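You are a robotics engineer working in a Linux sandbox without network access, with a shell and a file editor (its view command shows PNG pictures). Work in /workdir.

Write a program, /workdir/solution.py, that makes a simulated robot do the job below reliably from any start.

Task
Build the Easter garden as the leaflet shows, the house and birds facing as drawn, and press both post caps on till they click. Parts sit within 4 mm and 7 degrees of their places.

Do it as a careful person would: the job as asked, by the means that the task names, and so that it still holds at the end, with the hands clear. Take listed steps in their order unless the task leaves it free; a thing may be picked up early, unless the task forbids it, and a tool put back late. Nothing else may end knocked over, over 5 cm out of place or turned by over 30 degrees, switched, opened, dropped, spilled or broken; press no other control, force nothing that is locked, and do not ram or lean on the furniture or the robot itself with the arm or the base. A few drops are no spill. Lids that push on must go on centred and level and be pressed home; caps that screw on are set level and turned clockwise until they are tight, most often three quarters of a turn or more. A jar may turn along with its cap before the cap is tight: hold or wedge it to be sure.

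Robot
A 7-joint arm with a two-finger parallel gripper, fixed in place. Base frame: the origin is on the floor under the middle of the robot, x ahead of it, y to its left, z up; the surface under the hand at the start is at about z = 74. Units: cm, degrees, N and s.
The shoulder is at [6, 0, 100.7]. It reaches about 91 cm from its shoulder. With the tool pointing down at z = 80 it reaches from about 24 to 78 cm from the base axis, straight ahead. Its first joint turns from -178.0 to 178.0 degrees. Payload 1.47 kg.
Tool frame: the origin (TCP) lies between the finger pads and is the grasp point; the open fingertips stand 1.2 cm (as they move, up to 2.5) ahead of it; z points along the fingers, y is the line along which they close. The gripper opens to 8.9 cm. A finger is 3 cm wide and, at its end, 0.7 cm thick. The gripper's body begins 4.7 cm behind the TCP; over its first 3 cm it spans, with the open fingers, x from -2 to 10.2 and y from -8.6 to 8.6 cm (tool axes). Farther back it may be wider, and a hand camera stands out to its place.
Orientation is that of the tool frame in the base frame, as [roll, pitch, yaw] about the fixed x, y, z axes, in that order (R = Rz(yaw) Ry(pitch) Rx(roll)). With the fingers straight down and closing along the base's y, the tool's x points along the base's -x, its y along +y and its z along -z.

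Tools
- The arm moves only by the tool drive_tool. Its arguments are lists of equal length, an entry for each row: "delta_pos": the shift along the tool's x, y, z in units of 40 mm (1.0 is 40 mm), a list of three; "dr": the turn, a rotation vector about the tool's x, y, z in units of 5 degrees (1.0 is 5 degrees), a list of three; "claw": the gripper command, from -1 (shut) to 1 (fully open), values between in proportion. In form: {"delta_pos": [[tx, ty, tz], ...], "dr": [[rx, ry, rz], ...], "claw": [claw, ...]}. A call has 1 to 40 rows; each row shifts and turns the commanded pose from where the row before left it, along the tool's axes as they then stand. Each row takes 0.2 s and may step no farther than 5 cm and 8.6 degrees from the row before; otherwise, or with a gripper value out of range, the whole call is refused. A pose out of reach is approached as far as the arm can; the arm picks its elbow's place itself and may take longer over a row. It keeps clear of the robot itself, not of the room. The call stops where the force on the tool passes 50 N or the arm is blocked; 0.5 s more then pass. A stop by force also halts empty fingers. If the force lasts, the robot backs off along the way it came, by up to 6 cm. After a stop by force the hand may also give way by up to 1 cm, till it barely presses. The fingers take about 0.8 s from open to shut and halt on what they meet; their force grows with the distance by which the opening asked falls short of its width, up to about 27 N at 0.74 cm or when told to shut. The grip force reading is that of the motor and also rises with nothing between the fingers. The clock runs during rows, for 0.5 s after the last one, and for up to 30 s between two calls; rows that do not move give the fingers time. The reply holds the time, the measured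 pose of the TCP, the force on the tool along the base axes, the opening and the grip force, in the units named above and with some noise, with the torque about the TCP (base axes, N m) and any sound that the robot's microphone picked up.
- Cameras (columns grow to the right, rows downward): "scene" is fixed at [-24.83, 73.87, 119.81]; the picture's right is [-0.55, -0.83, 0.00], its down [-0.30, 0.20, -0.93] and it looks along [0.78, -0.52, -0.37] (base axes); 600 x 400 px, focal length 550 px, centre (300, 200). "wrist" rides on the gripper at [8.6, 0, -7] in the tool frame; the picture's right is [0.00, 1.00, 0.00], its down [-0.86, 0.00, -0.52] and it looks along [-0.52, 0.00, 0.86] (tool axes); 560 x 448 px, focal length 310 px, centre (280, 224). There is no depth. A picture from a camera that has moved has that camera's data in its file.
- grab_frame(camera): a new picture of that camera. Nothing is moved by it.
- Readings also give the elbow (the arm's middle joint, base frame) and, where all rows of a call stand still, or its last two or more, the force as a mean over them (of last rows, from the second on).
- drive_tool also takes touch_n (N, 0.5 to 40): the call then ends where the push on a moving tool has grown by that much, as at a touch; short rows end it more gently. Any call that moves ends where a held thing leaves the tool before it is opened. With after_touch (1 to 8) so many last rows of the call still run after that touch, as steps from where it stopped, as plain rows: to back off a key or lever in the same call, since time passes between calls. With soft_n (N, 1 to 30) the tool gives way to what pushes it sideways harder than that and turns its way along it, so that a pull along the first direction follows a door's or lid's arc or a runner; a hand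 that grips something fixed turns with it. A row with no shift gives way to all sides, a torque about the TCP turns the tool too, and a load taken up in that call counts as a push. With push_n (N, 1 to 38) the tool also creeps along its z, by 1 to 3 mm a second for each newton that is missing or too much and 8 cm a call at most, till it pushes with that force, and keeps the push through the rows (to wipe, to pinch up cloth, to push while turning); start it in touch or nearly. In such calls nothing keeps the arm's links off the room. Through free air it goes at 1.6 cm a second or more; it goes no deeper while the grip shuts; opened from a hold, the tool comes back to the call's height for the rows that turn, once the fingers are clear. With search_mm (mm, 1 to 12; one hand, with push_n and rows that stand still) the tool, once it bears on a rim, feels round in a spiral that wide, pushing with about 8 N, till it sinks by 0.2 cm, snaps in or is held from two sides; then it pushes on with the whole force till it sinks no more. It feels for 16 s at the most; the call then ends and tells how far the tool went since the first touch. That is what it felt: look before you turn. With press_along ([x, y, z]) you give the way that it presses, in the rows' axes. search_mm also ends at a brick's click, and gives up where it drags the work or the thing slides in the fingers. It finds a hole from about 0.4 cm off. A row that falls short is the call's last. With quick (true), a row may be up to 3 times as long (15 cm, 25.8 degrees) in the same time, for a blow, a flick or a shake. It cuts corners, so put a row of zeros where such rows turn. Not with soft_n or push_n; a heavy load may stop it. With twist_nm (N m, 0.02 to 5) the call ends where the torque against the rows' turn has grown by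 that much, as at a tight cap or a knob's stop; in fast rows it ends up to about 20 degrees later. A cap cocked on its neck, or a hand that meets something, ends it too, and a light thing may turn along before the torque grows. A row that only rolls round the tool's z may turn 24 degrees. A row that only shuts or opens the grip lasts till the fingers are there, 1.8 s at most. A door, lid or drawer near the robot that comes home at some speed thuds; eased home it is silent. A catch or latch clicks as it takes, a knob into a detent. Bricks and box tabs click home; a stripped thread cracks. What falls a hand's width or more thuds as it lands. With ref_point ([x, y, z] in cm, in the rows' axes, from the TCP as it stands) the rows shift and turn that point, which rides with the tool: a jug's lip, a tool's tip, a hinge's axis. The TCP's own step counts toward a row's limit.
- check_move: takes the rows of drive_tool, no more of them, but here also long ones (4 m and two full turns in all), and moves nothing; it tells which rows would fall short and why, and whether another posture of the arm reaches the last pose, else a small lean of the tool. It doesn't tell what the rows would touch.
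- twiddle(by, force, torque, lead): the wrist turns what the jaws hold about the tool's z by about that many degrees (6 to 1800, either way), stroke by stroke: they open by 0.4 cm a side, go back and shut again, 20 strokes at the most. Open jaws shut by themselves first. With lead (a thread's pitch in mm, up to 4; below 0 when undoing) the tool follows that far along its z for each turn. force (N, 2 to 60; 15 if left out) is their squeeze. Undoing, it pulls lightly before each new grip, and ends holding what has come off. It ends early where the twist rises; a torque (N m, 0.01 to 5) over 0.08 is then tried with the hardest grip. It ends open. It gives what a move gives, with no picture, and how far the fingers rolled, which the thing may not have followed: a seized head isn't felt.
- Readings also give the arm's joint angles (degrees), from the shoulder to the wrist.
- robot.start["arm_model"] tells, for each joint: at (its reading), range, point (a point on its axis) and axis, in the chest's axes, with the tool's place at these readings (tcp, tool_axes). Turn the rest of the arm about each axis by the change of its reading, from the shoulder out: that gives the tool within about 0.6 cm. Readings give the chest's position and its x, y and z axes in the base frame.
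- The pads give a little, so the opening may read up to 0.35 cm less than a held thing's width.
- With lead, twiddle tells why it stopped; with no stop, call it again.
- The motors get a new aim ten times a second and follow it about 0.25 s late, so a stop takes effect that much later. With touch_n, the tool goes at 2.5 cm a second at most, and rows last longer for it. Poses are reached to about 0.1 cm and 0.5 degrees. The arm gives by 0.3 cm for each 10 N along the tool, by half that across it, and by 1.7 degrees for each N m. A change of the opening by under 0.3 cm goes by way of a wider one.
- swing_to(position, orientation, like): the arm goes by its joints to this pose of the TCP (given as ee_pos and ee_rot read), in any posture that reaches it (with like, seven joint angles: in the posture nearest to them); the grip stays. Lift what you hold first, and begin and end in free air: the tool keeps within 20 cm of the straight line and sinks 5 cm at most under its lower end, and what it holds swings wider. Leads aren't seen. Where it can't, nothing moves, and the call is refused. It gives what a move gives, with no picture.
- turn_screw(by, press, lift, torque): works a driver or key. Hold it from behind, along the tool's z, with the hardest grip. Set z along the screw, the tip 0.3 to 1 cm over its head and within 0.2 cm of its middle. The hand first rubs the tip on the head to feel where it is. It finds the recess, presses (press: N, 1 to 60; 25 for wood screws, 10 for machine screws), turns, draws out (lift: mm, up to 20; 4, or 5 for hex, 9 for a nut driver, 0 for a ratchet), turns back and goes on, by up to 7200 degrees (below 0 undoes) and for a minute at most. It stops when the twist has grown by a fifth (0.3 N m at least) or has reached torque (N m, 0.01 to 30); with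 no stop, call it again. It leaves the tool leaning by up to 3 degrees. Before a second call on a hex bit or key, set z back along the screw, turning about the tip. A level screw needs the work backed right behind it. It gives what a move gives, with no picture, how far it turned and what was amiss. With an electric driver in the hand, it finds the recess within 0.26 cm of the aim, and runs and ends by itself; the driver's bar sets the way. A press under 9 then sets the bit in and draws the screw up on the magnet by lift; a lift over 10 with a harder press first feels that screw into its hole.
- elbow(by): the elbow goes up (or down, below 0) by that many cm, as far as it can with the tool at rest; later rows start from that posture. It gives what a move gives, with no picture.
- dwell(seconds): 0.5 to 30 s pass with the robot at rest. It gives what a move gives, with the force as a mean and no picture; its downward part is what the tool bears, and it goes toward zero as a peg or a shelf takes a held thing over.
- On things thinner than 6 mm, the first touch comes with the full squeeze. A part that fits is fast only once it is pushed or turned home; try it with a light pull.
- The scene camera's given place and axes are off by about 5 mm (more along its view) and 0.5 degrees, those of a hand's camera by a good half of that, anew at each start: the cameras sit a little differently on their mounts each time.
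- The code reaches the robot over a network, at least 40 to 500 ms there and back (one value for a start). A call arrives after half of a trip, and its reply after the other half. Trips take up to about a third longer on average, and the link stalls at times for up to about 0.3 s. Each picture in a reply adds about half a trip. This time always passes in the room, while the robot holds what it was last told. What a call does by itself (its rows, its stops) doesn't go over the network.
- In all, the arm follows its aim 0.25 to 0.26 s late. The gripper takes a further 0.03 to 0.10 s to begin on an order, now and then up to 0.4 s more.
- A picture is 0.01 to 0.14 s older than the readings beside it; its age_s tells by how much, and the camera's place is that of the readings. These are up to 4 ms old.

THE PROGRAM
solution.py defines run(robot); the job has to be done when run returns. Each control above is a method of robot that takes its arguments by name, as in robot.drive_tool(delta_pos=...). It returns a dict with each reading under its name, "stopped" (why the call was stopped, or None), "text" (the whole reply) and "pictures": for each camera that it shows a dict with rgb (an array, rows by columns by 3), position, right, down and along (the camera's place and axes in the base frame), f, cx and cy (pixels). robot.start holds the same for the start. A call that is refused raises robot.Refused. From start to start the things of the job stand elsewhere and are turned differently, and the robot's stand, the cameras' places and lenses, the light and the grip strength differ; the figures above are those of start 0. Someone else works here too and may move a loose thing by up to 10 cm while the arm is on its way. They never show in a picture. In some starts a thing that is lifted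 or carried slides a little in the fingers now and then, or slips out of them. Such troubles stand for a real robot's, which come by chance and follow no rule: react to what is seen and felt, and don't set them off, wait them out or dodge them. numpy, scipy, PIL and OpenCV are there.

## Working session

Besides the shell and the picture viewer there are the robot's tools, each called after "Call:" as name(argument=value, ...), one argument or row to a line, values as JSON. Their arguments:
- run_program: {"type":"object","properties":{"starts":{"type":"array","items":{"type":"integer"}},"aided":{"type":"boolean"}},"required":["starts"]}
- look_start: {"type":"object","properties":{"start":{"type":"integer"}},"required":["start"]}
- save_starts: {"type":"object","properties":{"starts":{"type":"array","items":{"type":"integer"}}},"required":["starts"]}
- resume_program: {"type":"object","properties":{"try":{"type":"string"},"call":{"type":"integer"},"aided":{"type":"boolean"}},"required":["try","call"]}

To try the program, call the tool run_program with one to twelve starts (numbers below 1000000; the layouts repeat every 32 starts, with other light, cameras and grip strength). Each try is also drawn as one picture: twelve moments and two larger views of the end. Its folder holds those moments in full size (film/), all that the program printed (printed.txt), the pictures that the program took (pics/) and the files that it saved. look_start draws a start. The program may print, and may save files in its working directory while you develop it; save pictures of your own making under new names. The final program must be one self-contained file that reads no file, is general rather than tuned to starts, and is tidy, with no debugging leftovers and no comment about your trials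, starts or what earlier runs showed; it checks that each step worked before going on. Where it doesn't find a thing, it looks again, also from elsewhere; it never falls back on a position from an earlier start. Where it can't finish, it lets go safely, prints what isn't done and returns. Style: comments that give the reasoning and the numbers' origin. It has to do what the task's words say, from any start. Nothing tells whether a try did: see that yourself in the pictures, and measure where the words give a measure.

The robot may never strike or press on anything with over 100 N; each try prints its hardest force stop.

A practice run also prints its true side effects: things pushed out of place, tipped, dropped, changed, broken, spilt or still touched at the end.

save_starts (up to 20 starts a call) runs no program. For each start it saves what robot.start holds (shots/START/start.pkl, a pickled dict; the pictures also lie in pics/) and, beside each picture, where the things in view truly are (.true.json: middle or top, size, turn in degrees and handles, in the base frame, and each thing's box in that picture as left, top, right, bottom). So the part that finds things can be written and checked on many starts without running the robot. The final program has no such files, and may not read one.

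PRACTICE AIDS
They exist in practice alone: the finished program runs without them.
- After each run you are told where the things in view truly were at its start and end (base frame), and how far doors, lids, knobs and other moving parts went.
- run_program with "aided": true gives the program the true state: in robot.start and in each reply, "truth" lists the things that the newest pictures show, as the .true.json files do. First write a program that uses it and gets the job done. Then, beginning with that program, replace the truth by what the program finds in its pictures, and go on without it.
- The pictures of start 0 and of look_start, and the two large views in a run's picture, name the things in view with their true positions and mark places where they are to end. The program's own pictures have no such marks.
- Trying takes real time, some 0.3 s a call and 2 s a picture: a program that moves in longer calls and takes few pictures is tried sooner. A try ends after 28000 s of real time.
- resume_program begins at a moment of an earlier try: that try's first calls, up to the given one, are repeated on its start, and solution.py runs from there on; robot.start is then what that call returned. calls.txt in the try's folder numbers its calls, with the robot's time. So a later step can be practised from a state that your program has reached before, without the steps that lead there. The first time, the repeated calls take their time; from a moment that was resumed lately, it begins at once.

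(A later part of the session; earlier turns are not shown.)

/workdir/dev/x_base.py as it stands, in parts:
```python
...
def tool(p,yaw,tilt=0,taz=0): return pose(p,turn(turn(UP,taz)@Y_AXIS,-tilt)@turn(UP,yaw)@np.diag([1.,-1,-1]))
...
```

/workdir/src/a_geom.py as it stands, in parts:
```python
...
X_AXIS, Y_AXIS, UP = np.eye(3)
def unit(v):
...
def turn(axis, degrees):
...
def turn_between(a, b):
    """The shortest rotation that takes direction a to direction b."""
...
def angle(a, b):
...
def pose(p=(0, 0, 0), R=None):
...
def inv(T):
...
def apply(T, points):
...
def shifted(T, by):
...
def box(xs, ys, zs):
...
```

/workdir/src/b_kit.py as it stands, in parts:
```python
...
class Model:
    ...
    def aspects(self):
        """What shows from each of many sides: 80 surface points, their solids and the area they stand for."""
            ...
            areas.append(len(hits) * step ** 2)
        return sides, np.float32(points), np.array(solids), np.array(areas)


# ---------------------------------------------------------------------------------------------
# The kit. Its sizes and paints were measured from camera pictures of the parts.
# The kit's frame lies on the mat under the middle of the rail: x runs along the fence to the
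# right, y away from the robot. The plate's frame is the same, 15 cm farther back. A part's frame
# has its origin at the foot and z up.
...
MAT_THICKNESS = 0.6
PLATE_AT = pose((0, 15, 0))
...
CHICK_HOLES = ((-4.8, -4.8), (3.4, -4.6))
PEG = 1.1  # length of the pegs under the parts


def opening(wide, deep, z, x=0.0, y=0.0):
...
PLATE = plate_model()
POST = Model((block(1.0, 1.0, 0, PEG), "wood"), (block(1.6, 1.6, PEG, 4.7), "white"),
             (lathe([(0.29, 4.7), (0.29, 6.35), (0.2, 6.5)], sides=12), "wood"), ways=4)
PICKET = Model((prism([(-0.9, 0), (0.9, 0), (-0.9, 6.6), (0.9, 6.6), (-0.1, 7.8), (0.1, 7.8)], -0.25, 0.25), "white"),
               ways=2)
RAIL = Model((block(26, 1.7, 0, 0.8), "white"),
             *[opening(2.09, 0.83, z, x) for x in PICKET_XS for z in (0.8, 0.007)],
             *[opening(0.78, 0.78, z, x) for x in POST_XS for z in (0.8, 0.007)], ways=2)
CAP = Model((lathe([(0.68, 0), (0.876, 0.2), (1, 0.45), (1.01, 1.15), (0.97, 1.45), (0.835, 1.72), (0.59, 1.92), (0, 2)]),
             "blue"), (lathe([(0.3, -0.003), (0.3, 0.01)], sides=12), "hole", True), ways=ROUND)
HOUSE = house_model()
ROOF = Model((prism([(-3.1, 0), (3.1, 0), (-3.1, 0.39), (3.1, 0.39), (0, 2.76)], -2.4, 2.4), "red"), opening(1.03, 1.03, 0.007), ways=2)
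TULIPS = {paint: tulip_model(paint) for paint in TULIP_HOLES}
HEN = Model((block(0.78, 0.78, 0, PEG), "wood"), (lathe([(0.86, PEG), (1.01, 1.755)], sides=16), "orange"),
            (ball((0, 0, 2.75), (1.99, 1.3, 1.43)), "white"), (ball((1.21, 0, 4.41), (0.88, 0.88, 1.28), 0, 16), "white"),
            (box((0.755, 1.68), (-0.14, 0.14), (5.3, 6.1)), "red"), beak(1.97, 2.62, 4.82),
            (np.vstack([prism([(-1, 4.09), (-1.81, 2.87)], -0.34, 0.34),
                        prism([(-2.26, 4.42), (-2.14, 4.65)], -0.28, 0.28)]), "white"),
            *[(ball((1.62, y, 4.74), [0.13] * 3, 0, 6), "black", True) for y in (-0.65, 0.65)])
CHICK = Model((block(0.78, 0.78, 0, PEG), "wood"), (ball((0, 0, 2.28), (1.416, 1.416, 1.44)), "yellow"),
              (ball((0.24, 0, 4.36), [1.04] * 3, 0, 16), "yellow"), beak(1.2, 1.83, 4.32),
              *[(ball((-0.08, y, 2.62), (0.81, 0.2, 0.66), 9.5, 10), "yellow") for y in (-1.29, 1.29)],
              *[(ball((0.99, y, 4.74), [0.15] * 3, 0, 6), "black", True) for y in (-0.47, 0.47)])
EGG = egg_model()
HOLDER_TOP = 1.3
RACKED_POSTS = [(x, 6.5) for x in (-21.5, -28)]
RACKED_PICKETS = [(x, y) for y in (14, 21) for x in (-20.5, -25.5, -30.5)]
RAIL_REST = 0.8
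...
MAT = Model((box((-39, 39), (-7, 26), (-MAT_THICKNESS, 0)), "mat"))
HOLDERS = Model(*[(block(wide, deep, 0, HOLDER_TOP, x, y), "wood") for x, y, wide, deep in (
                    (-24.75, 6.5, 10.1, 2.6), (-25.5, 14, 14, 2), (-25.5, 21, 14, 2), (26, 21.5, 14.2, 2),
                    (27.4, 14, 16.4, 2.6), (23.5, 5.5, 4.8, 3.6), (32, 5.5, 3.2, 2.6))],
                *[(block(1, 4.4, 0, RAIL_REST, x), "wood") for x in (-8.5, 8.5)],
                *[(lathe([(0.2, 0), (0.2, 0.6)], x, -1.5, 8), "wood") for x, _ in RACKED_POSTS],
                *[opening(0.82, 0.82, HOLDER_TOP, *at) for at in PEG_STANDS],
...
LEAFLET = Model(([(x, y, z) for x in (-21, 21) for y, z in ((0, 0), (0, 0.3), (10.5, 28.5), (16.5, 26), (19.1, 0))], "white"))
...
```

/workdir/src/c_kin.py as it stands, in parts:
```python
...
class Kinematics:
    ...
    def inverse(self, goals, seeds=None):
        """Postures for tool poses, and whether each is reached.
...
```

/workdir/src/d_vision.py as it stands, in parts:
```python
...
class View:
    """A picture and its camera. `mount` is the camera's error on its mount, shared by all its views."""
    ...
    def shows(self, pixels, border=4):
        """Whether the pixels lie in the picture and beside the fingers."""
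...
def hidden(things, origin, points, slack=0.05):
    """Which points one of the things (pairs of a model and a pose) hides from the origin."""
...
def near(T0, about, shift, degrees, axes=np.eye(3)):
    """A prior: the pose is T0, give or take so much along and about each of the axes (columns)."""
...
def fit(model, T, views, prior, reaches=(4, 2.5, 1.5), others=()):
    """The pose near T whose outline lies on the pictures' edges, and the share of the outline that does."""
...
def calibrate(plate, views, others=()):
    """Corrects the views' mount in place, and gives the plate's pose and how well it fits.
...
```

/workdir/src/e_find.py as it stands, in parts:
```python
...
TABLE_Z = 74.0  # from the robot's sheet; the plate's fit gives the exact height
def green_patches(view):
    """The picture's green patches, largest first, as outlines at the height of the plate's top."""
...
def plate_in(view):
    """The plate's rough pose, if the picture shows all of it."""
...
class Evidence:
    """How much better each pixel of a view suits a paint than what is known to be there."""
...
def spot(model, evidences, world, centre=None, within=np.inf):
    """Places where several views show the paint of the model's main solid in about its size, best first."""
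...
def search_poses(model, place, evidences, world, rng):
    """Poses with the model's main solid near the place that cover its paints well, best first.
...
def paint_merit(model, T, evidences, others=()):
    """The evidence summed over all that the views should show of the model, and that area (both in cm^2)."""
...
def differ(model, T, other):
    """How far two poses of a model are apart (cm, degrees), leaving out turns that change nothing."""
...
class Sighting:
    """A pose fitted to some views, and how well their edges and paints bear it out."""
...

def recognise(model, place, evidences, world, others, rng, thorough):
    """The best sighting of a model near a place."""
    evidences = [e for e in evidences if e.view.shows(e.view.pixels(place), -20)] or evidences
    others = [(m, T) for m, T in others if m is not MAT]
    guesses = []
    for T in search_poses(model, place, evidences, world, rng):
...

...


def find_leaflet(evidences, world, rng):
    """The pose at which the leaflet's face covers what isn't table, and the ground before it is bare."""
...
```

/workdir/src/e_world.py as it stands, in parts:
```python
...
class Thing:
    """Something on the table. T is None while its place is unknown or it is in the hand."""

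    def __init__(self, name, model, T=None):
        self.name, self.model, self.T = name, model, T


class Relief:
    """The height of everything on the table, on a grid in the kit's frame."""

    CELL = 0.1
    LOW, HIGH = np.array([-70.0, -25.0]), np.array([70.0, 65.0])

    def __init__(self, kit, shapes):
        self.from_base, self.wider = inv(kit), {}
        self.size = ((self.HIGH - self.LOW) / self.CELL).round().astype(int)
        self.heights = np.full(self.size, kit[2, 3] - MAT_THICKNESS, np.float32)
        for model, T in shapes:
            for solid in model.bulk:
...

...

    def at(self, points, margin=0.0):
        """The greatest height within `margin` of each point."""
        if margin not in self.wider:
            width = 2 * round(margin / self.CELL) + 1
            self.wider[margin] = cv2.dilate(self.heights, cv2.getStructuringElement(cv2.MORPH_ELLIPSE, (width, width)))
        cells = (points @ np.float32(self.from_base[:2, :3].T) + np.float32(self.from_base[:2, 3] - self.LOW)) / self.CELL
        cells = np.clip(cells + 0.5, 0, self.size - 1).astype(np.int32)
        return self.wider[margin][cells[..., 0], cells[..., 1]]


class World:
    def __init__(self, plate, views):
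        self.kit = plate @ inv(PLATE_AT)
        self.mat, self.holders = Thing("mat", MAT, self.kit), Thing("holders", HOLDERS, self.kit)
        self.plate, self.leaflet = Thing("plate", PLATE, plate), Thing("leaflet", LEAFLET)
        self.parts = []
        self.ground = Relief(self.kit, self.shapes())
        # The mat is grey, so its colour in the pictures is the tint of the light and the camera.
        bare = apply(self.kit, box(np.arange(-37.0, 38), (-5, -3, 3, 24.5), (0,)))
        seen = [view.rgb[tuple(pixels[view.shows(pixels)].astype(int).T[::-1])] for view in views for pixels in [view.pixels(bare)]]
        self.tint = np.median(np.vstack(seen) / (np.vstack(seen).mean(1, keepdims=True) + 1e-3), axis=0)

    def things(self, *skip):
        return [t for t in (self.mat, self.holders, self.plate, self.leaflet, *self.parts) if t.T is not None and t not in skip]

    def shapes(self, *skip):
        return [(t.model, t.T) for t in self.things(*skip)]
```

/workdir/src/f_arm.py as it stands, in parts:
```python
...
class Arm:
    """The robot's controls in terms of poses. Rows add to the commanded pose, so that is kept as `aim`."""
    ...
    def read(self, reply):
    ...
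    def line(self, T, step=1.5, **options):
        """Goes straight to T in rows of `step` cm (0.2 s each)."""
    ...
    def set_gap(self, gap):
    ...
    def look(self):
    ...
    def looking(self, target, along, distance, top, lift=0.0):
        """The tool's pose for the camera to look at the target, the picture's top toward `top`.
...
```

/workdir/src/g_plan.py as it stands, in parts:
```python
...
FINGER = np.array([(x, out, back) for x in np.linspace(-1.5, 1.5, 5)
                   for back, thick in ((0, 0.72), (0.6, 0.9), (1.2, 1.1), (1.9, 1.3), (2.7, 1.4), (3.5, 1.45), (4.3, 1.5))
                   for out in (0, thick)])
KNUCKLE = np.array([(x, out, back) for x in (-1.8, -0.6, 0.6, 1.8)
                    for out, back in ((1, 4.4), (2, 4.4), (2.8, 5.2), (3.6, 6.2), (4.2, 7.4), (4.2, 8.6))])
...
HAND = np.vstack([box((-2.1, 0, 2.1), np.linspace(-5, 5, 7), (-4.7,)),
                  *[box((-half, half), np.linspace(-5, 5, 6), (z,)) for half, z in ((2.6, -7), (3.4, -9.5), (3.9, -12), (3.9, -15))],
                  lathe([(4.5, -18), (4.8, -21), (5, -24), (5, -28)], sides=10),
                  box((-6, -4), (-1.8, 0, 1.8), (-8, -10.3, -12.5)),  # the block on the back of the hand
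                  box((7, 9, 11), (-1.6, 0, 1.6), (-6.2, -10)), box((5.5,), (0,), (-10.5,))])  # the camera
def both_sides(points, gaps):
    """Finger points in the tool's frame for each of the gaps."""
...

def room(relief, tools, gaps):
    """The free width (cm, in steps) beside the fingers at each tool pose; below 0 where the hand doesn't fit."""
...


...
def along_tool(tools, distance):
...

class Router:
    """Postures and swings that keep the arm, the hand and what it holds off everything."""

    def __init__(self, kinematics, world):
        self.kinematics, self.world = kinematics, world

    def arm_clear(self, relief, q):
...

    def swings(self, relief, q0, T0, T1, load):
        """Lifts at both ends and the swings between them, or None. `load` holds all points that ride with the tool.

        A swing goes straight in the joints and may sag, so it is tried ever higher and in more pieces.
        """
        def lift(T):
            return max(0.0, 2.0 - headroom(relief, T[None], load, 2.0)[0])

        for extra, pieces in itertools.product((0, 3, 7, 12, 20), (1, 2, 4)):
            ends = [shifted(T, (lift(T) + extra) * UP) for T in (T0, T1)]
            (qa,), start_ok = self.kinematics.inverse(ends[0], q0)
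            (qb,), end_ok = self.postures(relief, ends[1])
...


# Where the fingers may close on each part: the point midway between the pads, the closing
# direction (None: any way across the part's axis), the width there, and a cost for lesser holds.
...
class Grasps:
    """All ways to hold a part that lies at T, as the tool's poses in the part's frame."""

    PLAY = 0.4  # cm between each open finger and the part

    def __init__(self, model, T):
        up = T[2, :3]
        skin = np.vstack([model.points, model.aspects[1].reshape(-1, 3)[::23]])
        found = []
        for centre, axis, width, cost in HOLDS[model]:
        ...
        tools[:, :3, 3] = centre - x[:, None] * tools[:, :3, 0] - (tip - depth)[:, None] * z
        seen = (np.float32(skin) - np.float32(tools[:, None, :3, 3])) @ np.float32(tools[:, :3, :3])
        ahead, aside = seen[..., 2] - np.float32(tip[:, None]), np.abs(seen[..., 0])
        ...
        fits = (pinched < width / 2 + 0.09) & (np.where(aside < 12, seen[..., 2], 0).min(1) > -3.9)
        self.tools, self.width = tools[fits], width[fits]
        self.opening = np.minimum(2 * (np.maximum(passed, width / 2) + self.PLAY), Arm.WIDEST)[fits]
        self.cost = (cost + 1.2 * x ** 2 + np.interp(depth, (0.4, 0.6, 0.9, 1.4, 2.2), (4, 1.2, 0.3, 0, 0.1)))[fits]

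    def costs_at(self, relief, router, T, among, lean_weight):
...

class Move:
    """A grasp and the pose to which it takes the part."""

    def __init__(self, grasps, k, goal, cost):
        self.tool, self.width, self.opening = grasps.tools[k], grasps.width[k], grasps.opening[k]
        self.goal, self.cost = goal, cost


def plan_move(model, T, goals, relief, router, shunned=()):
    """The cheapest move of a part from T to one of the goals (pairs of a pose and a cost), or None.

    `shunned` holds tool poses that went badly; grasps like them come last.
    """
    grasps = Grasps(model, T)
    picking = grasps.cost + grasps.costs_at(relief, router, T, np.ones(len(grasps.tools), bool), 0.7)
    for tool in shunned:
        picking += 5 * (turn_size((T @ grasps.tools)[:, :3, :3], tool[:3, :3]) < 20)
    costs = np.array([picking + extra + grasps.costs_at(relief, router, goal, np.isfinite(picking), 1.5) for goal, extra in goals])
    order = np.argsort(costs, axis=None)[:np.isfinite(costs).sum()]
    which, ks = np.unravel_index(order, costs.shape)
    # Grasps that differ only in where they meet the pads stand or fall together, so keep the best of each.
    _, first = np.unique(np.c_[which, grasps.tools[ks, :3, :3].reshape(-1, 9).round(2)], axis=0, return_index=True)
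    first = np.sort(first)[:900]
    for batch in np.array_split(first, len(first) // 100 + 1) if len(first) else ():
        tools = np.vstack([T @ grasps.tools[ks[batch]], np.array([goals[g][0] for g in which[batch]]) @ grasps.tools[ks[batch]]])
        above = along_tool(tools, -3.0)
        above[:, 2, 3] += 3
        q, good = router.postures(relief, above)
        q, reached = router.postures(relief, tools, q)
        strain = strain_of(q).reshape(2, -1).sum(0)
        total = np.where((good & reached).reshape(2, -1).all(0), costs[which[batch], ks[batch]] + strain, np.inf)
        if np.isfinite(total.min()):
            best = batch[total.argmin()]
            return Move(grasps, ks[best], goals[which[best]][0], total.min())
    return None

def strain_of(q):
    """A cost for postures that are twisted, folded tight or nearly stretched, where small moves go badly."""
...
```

```bash
cd /workdir; python3 - <<'E'
import re
p='src/e_world.py'; s=open(p).read()
s=s.replace('''    """Something on the table. T is None while its place is unknown or it is in the hand."""

    def __init__(self, name, model, T=None):
        self.name, self.model, self.T = name, model, T
''','''    """Something on the table. T is None while its place is unknown or it is in the hand."""

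    def __init__(self, name, model, T=None, carrier=None):
        self.name, self.model, self.T = name, model, T
        self.carrier = carrier  # the plate or the holders, if it stands in one of their holes


class Seat:
    """A pose for a part on a carrier, how deep the part goes in there, and a cost for choosing it."""

    def __init__(self, carrier, on_carrier, depth=0.0, cost=0.0):
        self.carrier, self.on_carrier, self.depth, self.cost = carrier, on_carrier, depth, cost

    @property
    def T(self):
        return self.carrier.T @ self.on_carrier
''')
s=s.replace('''    def __init__(self, kit, shapes):
        self.from_base, self.wider = inv(kit), {}
        self.size = ((self.HIGH - self.LOW) / self.CELL).round().astype(int)
        self.heights = np.full(self.size, kit[2, 3] - MAT_THICKNESS, np.float32)
''','''    def __init__(self, kit, shapes, floor=-MAT_THICKNESS):
        self.from_base, self.wider = inv(kit), {}
        self.size = ((self.HIGH - self.LOW) / self.CELL).round().astype(int)
        self.heights = np.full(self.size, kit[2, 3] + floor, np.float32)
''')
s=s[:s.index('    def at(self, points')]+'''    def at(self, points, margin=0.0):
        """The greatest height within `margin` of each point."""
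        pooled = 5 if margin > 1 else 1  # wide margins make do with a coarser grid
        if margin not in self.wider:
            heights = cv2.dilate(self.heights, np.ones((pooled, pooled), np.uint8))[::pooled, ::pooled]
            width = 2 * round(margin / (pooled * self.CELL)) + 1
            self.wider[margin] = cv2.dilate(heights, cv2.getStructuringElement(cv2.MORPH_ELLIPSE, (width, width)))
        cells = points @ np.float32(self.from_base[:2, :3].T) + np.float32(self.from_base[:2, 3] - self.LOW)
        cells = np.clip(cells / (pooled * self.CELL) + 0.5, 0, np.float32(self.size // pooled - 1)).astype(np.int32)
        return self.wider[margin][cells[..., 0], cells[..., 1]]


class World:
    """The kit as it comes: posts and pickets in their racks, the rail on its rests, the rest loose."""

    def __init__(self, plate, views):
        kit = plate @ inv(PLATE_AT)
        self.mat, self.holders = Thing("mat", MAT, kit), Thing("holders", HOLDERS, kit)
        self.plate, self.leaflet = Thing("plate", PLATE, plate), Thing("leaflet", LEAFLET)
        self.parts = [Thing(name, model, kit @ pose((*at, z)), self.holders) for name, model, places, z in (
            ("post", POST, RACKED_POSTS, HOLDER_TOP - PEG), ("picket", PICKET, RACKED_PICKETS, HOLDER_TOP - SOCKET),
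            ("rail", RAIL, [(0, 0)], RAIL_REST)) for at in places]
        # Large and plain parts come first: once found, they no longer pass for others.
        self.parts += [Thing(name, model) for name, model in (
            ("roof", ROOF), ("house", HOUSE), ("hen", HEN), ("chick", CHICK), ("chick", CHICK), ("egg", EGG),
            ("cap", CAP), ("cap", CAP), *((paint + " tulip", tulip) for paint, tulip in TULIPS.items()))]
        self.ground = Relief(kit, self.shapes(*self.parts))
        # The mat is grey, so its colour in the pictures is the tint of the light and the camera.
        bare = apply(kit, box(np.arange(-37.0, 38), (-5, -3, 3, 24.5), (0,)))
        seen = np.vstack([view.rgb[tuple(pixels[view.shows(pixels)].astype(int).T[::-1])]
                          for view in views for pixels in [view.pixels(bare)]])
        self.tint = np.median(seen / (seen.mean(1, keepdims=True) + 1e-3), axis=0)

    @property
    def kit(self):
        return self.holders.T

    def things(self, *skip):
        return [t for t in (self.mat, self.holders, self.plate, self.leaflet, *self.parts) if t.T is not None and t not in skip]

    def shapes(self, *skip):
        return [(t.model, t.T) for t in self.things(*skip)]

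    def screens(self, *skip):
        """The shapes that can hide something."""
        return self.shapes(self.mat, *skip)

    def relief(self, *skip):
        return Relief(self.kit, self.shapes(*skip))

    def shift(self, carrier, T):
        """Puts the plate or the holders at T, with all that stands in them."""
        change = T @ inv(carrier.T)
        for thing in self.things():
            if carrier in (thing, thing.carrier) or (thing is self.mat and carrier is self.holders):
                thing.T = change @ thing.T
        self.ground = self.relief(self.leaflet, *self.parts)
'''
open(p,'w').write(s)

p='src/b_kit.py'; s=open(p).read()
s=s.replace('''PEG = 1.1  # length of the pegs under the parts
''','''PEG = 1.1  # length of the pegs under the parts
SOCKET = 1.2  # depth of the holes, which pickets and stems go into fully
''')
open(p,'w').write(s)

p='src/e_find.py'; s=open(p).read()
s=s.replace('''    others = [(m, T) for m, T in others if m is not MAT]
''','')
open(p,'w').write(s)

p='src/g_plan.py'; s=open(p).read()
s=s.replace('''    def __init__(self, kinematics, world):
        self.kinematics, self.world = kinematics, world
''','''    def __init__(self, kinematics):
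        self.kinematics = kinematics
''')
s=s.replace('''def room(relief''','''def raised(relief, tool, load):
    """The tool's pose, lifted until all the points that ride with it are well clear of everything."""
    return shifted(tool, max(0.0, 2.0 - headroom(relief, tool[None], load, 2.0)[0]) * UP)


def room(relief''')
s=s.replace('''    def swings(self, relief, q0, T0, T1, load):
        """Lifts at both ends and the swings between them, or None. `load` holds all points that ride with the tool.

        A swing goes straight in the joints and may sag, so it is tried ever higher and in more pieces.
        """
        def lift(T):
            return max(0.0, 2.0 - headroom(relief, T[None], load, 2.0)[0])

        for extra, pieces in itertools.product((0, 3, 7, 12, 20), (1, 2, 4)):
            ends = [shifted(T, (lift(T) + extra) * UP) for T in (T0, T1)]
''','''    def route(self, relief, q0, T0, T1, load, least=0):
        """A pose over T0 and the swings from there to one over T1, or None. `load` holds all points that ride with the tool.

        A swing goes straight in the joints and may sag, so it is tried ever higher and in more pieces.
        """
        for extra, pieces in itertools.product((0, 3, 7, 12, 20)[least:], (1, 2, 4)):
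            ends = [shifted(raised(relief, T, load), extra * UP) for T in (T0, T1)]
''')
i=s.index('# Where the fingers may close')
s=s[:i].rstrip('\n')+'''

    def viewpoints(self, arm, relief, screens, points, load, distances, count, slant):
        """Tool poses from which the camera sees the points well, from sides as far apart as may be."""
        target = points.mean(0)
        outward = unit((target - self.kinematics.shoulder) * [1, 1, 0])
        sights = [-UP] + [turn(UP, a) @ outward * np.sin(s) - UP * np.cos(s) for s in np.radians([20, 35, 50]) for a in range(0, 360, 30)]
        tools, along, cost = [], [], []
        for sight, (rank, distance) in itertools.product(sights, enumerate(distances)):
            covered = hidden(screens, target - distance * sight, points, 0.3).mean()
            for a in range(0, 360, 90):
                tools.append(arm.looking(target, sight, distance, turn(UP, a) @ outward, 10))
                along.append(sight)
                cost.append(8 * covered + 1.5 * rank + ((angle(sight, -UP) - slant) / 25) ** 2)
        tools, along, cost = np.array(tools), np.array(along), np.array(cost)
        keep = self.in_reach(tools) & (headroom(relief, tools, load, 2.0) > 2)
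        if not keep.any():
            return []
        tools, along, cost = tools[keep], along[keep], cost[keep]
        q, good = self.postures(relief, tools)
        cost, chosen, last = np.where(good, cost + strain_of(q), np.inf), [], arm.q
        while len(chosen) < count and np.isfinite(cost.min()):
            best = (cost + np.abs(q - last).max(1) / 90).argmin()
            chosen.append(tools[best])
            apart, last = angle(along, along[best]), q[best]
            cost = np.where(apart < 10, np.inf, cost + 8 * np.maximum(0, 1 - apart / 55))
        return chosen


'''+s[i:]
s=s.replace('''    """All ways to hold a part that lies at T, as the tool's poses in the part's frame."""

    PLAY = 0.4  # cm between each open finger and the part

    def __init__(self, model, T):
        up = T[2, :3]
''','''    """Ways to hold a part: the tool's poses in its frame, the fingers' gap when shut and open, and costs."""

    PLAY = 0.4  # cm between each open finger and the part

    def __init__(self, tools, width, opening, cost):
        self.tools, self.width, self.opening, self.cost = map(np.array, (tools, width, opening, cost))

    @classmethod
    def on(cls, model, T):
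        """All that suit a part which lies as it does at T."""
        up = T[2, :3]
''')
s=s.replace('''        self.tools, self.width = tools[fits], width[fits]
        self.opening = np.minimum(2 * (np.maximum(passed, width / 2) + self.PLAY), Arm.WIDEST)[fits]
        self.cost = (cost + 1.2 * x ** 2 + np.interp(depth, (0.4, 0.6, 0.9, 1.4, 2.2), (4, 1.2, 0.3, 0, 0.1)))[fits]
''','''        opening = np.minimum(2 * (np.maximum(passed, width / 2) + cls.PLAY), Arm.WIDEST)
        cost = cost + 1.2 * x ** 2 + np.interp(depth, (0.4, 0.6, 0.9, 1.4, 2.2), (4, 1.2, 0.3, 0, 0.1))
        return cls(tools[fits], width[fits], opening[fits], cost[fits])
''')
i=s.index('class Move:'); j=s.index('def strain_of')
s=s[:i]+'''class Move:
    """A grasp and the seat to which it takes the part."""

    def __init__(self, grasps, k, seat, cost):
        self.tool, self.width, self.opening = grasps.tools[k], grasps.width[k], grasps.opening[k]
        self.seat, self.cost = seat, cost


def plan_move(grasps, T, seats, relief, router):
    """The cheapest move of a part from T (None: it is in the hand) to one of the seats, or None."""
    picking = grasps.cost + (0 if T is None else grasps.costs_at(relief, router, T, np.isfinite(grasps.cost), 0.7))
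    if not seats or not np.isfinite(picking).any():
        return None
    goals = np.array([seat.T for seat in seats])
    costs = np.array([picking + seat.cost + grasps.costs_at(relief, router, seat.T, np.isfinite(picking), 1.5) for seat in seats])
    order = np.argsort(costs, axis=None)[:np.isfinite(costs).sum()]
    which, ks = np.unravel_index(order, costs.shape)
    # Grasps that differ only in where they meet the pads stand or fall together, so keep the best of each.
    _, first = np.unique(np.c_[which, grasps.tools[ks, :3, :3].reshape(-1, 9).round(2)], axis=0, return_index=True)
    first = np.sort(first)[:900]
    for batch in np.array_split(first, len(first) // 100 + 1) if len(first) else ():
        ends = [goals[which[batch]]] if T is None else [T, goals[which[batch]]]
        tools = np.vstack([end @ grasps.tools[ks[batch]] for end in ends])
        q, good = router.postures(relief, approach_to(tools))
        q, reached = router.postures(relief, tools, q)
        strain = np.where(good & reached, strain_of(q), np.inf).reshape(len(ends), -1).sum(0)
        total = costs[which[batch], ks[batch]] + strain
        if np.isfinite(total.min()):
            best = batch[total.argmin()]
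            return Move(grasps, ks[best], seats[which[best]], total.min())
    return None


'''+s[j:]
s=s.replace('''class Router:''','''def approach_to(tools):
    """The hand comes straight down by 3 cm, and goes the last 3 cm along the fingers."""
    above = along_tool(tools, -3.0)
    above[..., 2, 3] += 3
    return above


class Router:''')
open(p,'w').write(s)
E
cat > src/h_scout.py <<'E'


# ---------------------------------------------------------------------------------------------
# Going about and looking
# ---------------------------------------------------------------------------------------------

class Setback(Exception):
    """Something didn't go as planned; the step begins again from what is seen then."""


class Scout:
    """Takes the hand from place to place, and keeps the world up to date with its camera."""

    TALLEST = 8.0  # no part reaches higher over the mat, however it lies
    SURVEY = ((-30, 8), (-10, -2), (14, 2), (36, 0), (38, 22), (24, 24))  # overlapping views of the mat and its surroundings

    def __init__(self, robot):
        self.robot, self.arm, self.rng = robot, Arm(robot), np.random.default_rng(0)
        self.router = Router(self.arm.kinematics)
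        self.world = None
        self.part, self.held = None, None  # what is in the hand, and its pose in the tool's frame

    def load(self):
        """The points that ride with the tool."""
        gap = self.arm.gap
        points = [HAND, both_sides(FINGER, gap)[0], both_sides(KNUCKLE, gap)[0]]
        return np.vstack(points + ([apply(self.held, self.part.model.skin)] if self.part else []))

    def go_on(self):
        """After a move that should meet nothing."""
        if self.arm.stopped:
            raise Setback("the arm stopped: " + self.arm.stopped)

    def travel(self, T, relief):
        """Up, over and down to T."""
        arm = self.arm
        for least in range(3):
            route = self.router.route(relief, arm.q, arm.aim, T, self.load(), least)
            if route is None:
                break
            if route[0][2, 3] > arm.aim[2, 3] + 0.3:
                arm.line(route[0])
                self.go_on()
            try:
                for swing in route[1]:
                    arm.swing(*swing)
                    self.go_on()
            except self.robot.Refused:
                continue
            if arm.aim[2, 3] > T[2, 3] + 0.1:
                arm.line(T, touch_n=6)
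                self.go_on()
            return
        raise Setback("no way there")

    def views_of(self, points, distances, count, slant, skip=(), cautious=False):
        """Pictures of some points. Cautious, the hand stays over whatever may lie about unseen."""
        world = self.world
        relief = Relief(world.kit, world.shapes(), self.TALLEST) if cautious else world.relief()
        if self.part is None and self.arm.asked_gap < Arm.WIDEST:
            self.arm.line(raised(relief, self.arm.aim, self.load()))
            self.arm.set_gap(Arm.WIDEST)
        views = []
        for T in self.router.viewpoints(self.arm, relief, world.screens(*skip), points, self.load(), distances, count, slant):
            self.travel(T, relief)
            views.append(self.arm.look())
        return views

    def find_plate(self):
        """The plate's rough pose and the picture of it, taken high over the green things that the scene camera sees."""
        arm = self.arm
        scene = View(self.robot.grab_frame(camera="scene")["pictures"]["scene"], np.eye(4))
        ahead = [turn(UP, a)[:2, 0] * 48 for a in (0, 35, -35, 70, -70)]
        for middle in [patch.mean(0) for patch in green_patches(scene)[:2]] + ahead:
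            for _ in range(2):  # the second look is centred on the green that the first one shows
                T = arm.looking(np.r_[middle, TABLE_Z], -UP, 45, np.r_[middle, 0], 8)
                q, reached = arm.kinematics.inverse(T)
                if not reached[0]:
                    break
                try:
                    arm.swing(T, q[0])
                except self.robot.Refused:
                    break
                view = arm.look()
                plate, patches = plate_in(view), green_patches(view)
                if plate is not None:
                    return plate, view
                if not patches:
                    break
                middle = patches[0].mean(0)
        raise Setback("the plate wasn't found")

    def get_bearings(self):
        """Finds the kit, corrects the camera's mount on the plate, and notes where every part lies."""
        self.arm.mount[:] = np.eye(4)
        plate, view = self.find_plate()
        self.world = world = World(plate, [view])
        world.leaflet.T = find_leaflet([Evidence(view, world)], world, self.rng)
        views = [view] + self.views_of(apply(plate, PLATE.corners), (27, 32), 3, 35, [world.plate], cautious=True)
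        plate, support = calibrate(plate, views, world.screens(world.plate))
        if support < 0.7 or len(views) < 3:
            raise Setback("the pictures of the plate don't agree")
        leaflet, self.world = world.leaflet, World(plate, views)
        world, self.world.leaflet = self.world, leaflet
        views += self.survey()
        self.track(world.holders, views)
        leaflet.T = None
        leaflet.T = find_leaflet([Evidence(view, world) for view in views], world, self.rng)
        for part in world.parts:
            if part.T is None:
                self.identify(part, views)

    def survey(self):
        return [view for at in self.SURVEY
                for view in self.views_of(apply(self.world.kit, [(*at, 0)]), (36, 42), 1, 0, self.world.parts, cautious=True)]

    def track(self, carrier, views):
        """Follows the plate or the holders, which lie loose on the table. Tells whether the views show it."""
        others = self.world.screens(carrier) + ([(self.part.model, self.arm.T @ self.held)] if self.part else [])
        level = near(carrier.T, carrier.model.middle, (0.3, 0.3, 0.01), (0.01, 0.01, 1.5))
        T, support = fit(carrier.model, carrier.T, views, level, (7, 4, 2.5, 1.5), others)
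        if support > 0.5:
            self.world.shift(carrier, T)
        return support > 0.5

    def refind_plate(self):
        world = self.world
        views = self.views_of(apply(world.plate.T, [PLATE.middle]), (42,), 1, 0, world.things(), cautious=True)
        if not self.track(world.plate, views):
            plate, view = self.find_plate()
            world.shift(world.plate, shifted(plate, (world.kit[2, 3] - plate[2, 3]) * UP))
            self.track(world.plate, [view])

    def identify(self, part, views, around=None, within=np.inf, thorough=False):
        """Looks for a part in the views, and notes where it lies. Tells whether it was there."""
        world = self.world
        evidences, others = [Evidence(view, world, [part]) for view in views], world.screens(part)
        places = spot(part.model, evidences, world, around, within)[:3]
        sightings = [recognise(part.model, place, evidences, world, others, self.rng) for place in places]
        if part.T is not None:
            sightings.append(Sighting(part.model, part.T, evidences, others))
        best = max((s for s in sightings if s.holds), key=lambda s: s.merit, default=None)
        if best:
            part.T = (refine(part.model, best, evidences, others) if thorough else best).T
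        return bool(best)

    def search(self, part, around=None):
        """Looks for a part where it last was, and failing that all over the table."""
        part.T = part.carrier = None
        if around is not None and self.identify(part, self.views_of(around[None], (32, 38), 3, 25, cautious=True), around, 20):
            return
        if not self.identify(part, self.survey()):
            raise Setback("it is nowhere to be seen")

    def locate(self, part):
        """Measures a loose part's pose from close by, and sees to it that its neighbours are as noted."""
        for _ in range(3):
            if part.T is None:
                self.search(part)
            place = apply(part.T, part.model.core.middle)
            views = self.views_of(apply(part.T, part.model.corners), (20, 25, 31), 3, 35, [part])
            if len(views) < 2 or not self.identify(part, views, place, 12, thorough=True):
                self.search(part, place)
            elif np.linalg.norm(apply(part.T, part.model.core.middle) - place) < 4:  # else it was at the pictures' edge
                self.review(views, part)
                return views
        raise Setback("its pose stays unclear")

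    def review(self, views, but):
        """Checks the other loose parts that the views show, and looks for those that are gone."""
        world = self.world
        for part in [p for p in world.parts if p is not but and p.T is not None and p.carrier is None]:
            place = apply(part.T, part.model.core.middle)
            showing = [view for view in views if view.shows(view.pixels(place), 25)]
            if len(showing) < 2:
                continue
            sighting = Sighting(part.model, part.T, [Evidence(view, world, [part]) for view in showing], world.screens(part))
            if sighting.holds and sighting.support > 0.6:
                part.T = sighting.T
            elif sighting.area > part.model.radius ** 2 and not self.identify(part, views, place, 14):
                self.search(part, place)
E
python3 - <<'E'
p='/workdir/src/e_find.py'; s=open(p).read()
i=s.index('def recognise('); j=s.index('def find_leaflet')
s=s[:i]+'''def recognise(model, place, evidences, world, others, rng):
    """The best sighting of a model near a place."""
    evidences_there = [e for e in evidences if e.view.shows(e.view.pixels(place), -20)] or evidences
    guesses = []
    for T in search_poses(model, place, evidences_there, world, rng):
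        if len(guesses) < 4 and all(differ(model, T, guess)[1] > 25 for guess in guesses):
            guesses.append(T)
    return plumbed(model, max((Sighting(model, T, evidences, others) for T in guesses), key=lambda s: s.merit), evidences, others)


def refine(model, best, evidences, others):
    """A beak, a door or a peg is too small to steer the search, so this tries the poses that differ only in those."""
    def turned(R):
        return best.T @ pose(model.core.middle) @ pose(R=R) @ pose(-model.core.middle)

    tumbled = [turned(R) for R in Rotation.create_group("O").as_matrix() if R[2, 2] < 0.5]
    tumbled.sort(key=lambda T: -paint_merit(model, T, evidences, others)[0])
    best = max([best] + [Sighting(model, T, evidences, others) for T in tumbled[:4]], key=lambda s: s.merit)
    spun = [] if model.round else [turned(turn(UP, a)) for a in np.arange(22.5, 360 / len(model.symmetries) - 1, 22.5)]
    best = max([best] + [Sighting(model, T, evidences, others) for T in spun], key=lambda s: s.merit)
    return plumbed(model, Sighting(model, best.T, evidences, others, reaches=(2, 1.5, 1.5)), evidences, others)


def plumbed(model, sighting, evidences, others):
    """A part that stands on level ground is plumb, which the pictures of a round one hardly tell."""
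    if angle(sighting.T[:3, 2], UP) > 12:
        return sighting
    R = turn_between(sighting.T[:3, 2], UP) @ sighting.T[:3, :3]
    T = pose(apply(sighting.T, model.middle) - R @ model.middle, R)
    plumb = Sighting(model, T, evidences, others, near(T, model.middle, 0.5, (0.01, 0.01, 15)), (2.5, 1.5))
    return plumb if plumb.merit > sighting.merit - 0.12 * sighting.area else sighting


'''+s[j:]
open(p,'w').write(s)
p='/workdir/src/b_kit.py'; s=open(p).read()
s=s.replace('''        return sides, np.float32(points), np.array(solids), np.array(areas)
''','''        return sides, np.float32(points), np.array(solids), np.array(areas)

    @functools.cached_property
    def skin(self):
        """Points all over the surface."""
        return np.vstack([self.points, self.aspects[1].reshape(-1, 3)[::23]])
''')
open(p,'w').write(s)
p='/workdir/src/g_plan.py'; s=open(p).read()
s=s.replace('''        skin = np.vstack([model.points, model.aspects[1].reshape(-1, 3)[::23]])
''','').replace('np.float32(skin)','np.float32(model.skin)')
open(p,'w').write(s)
E
```

```text
(no output)
```

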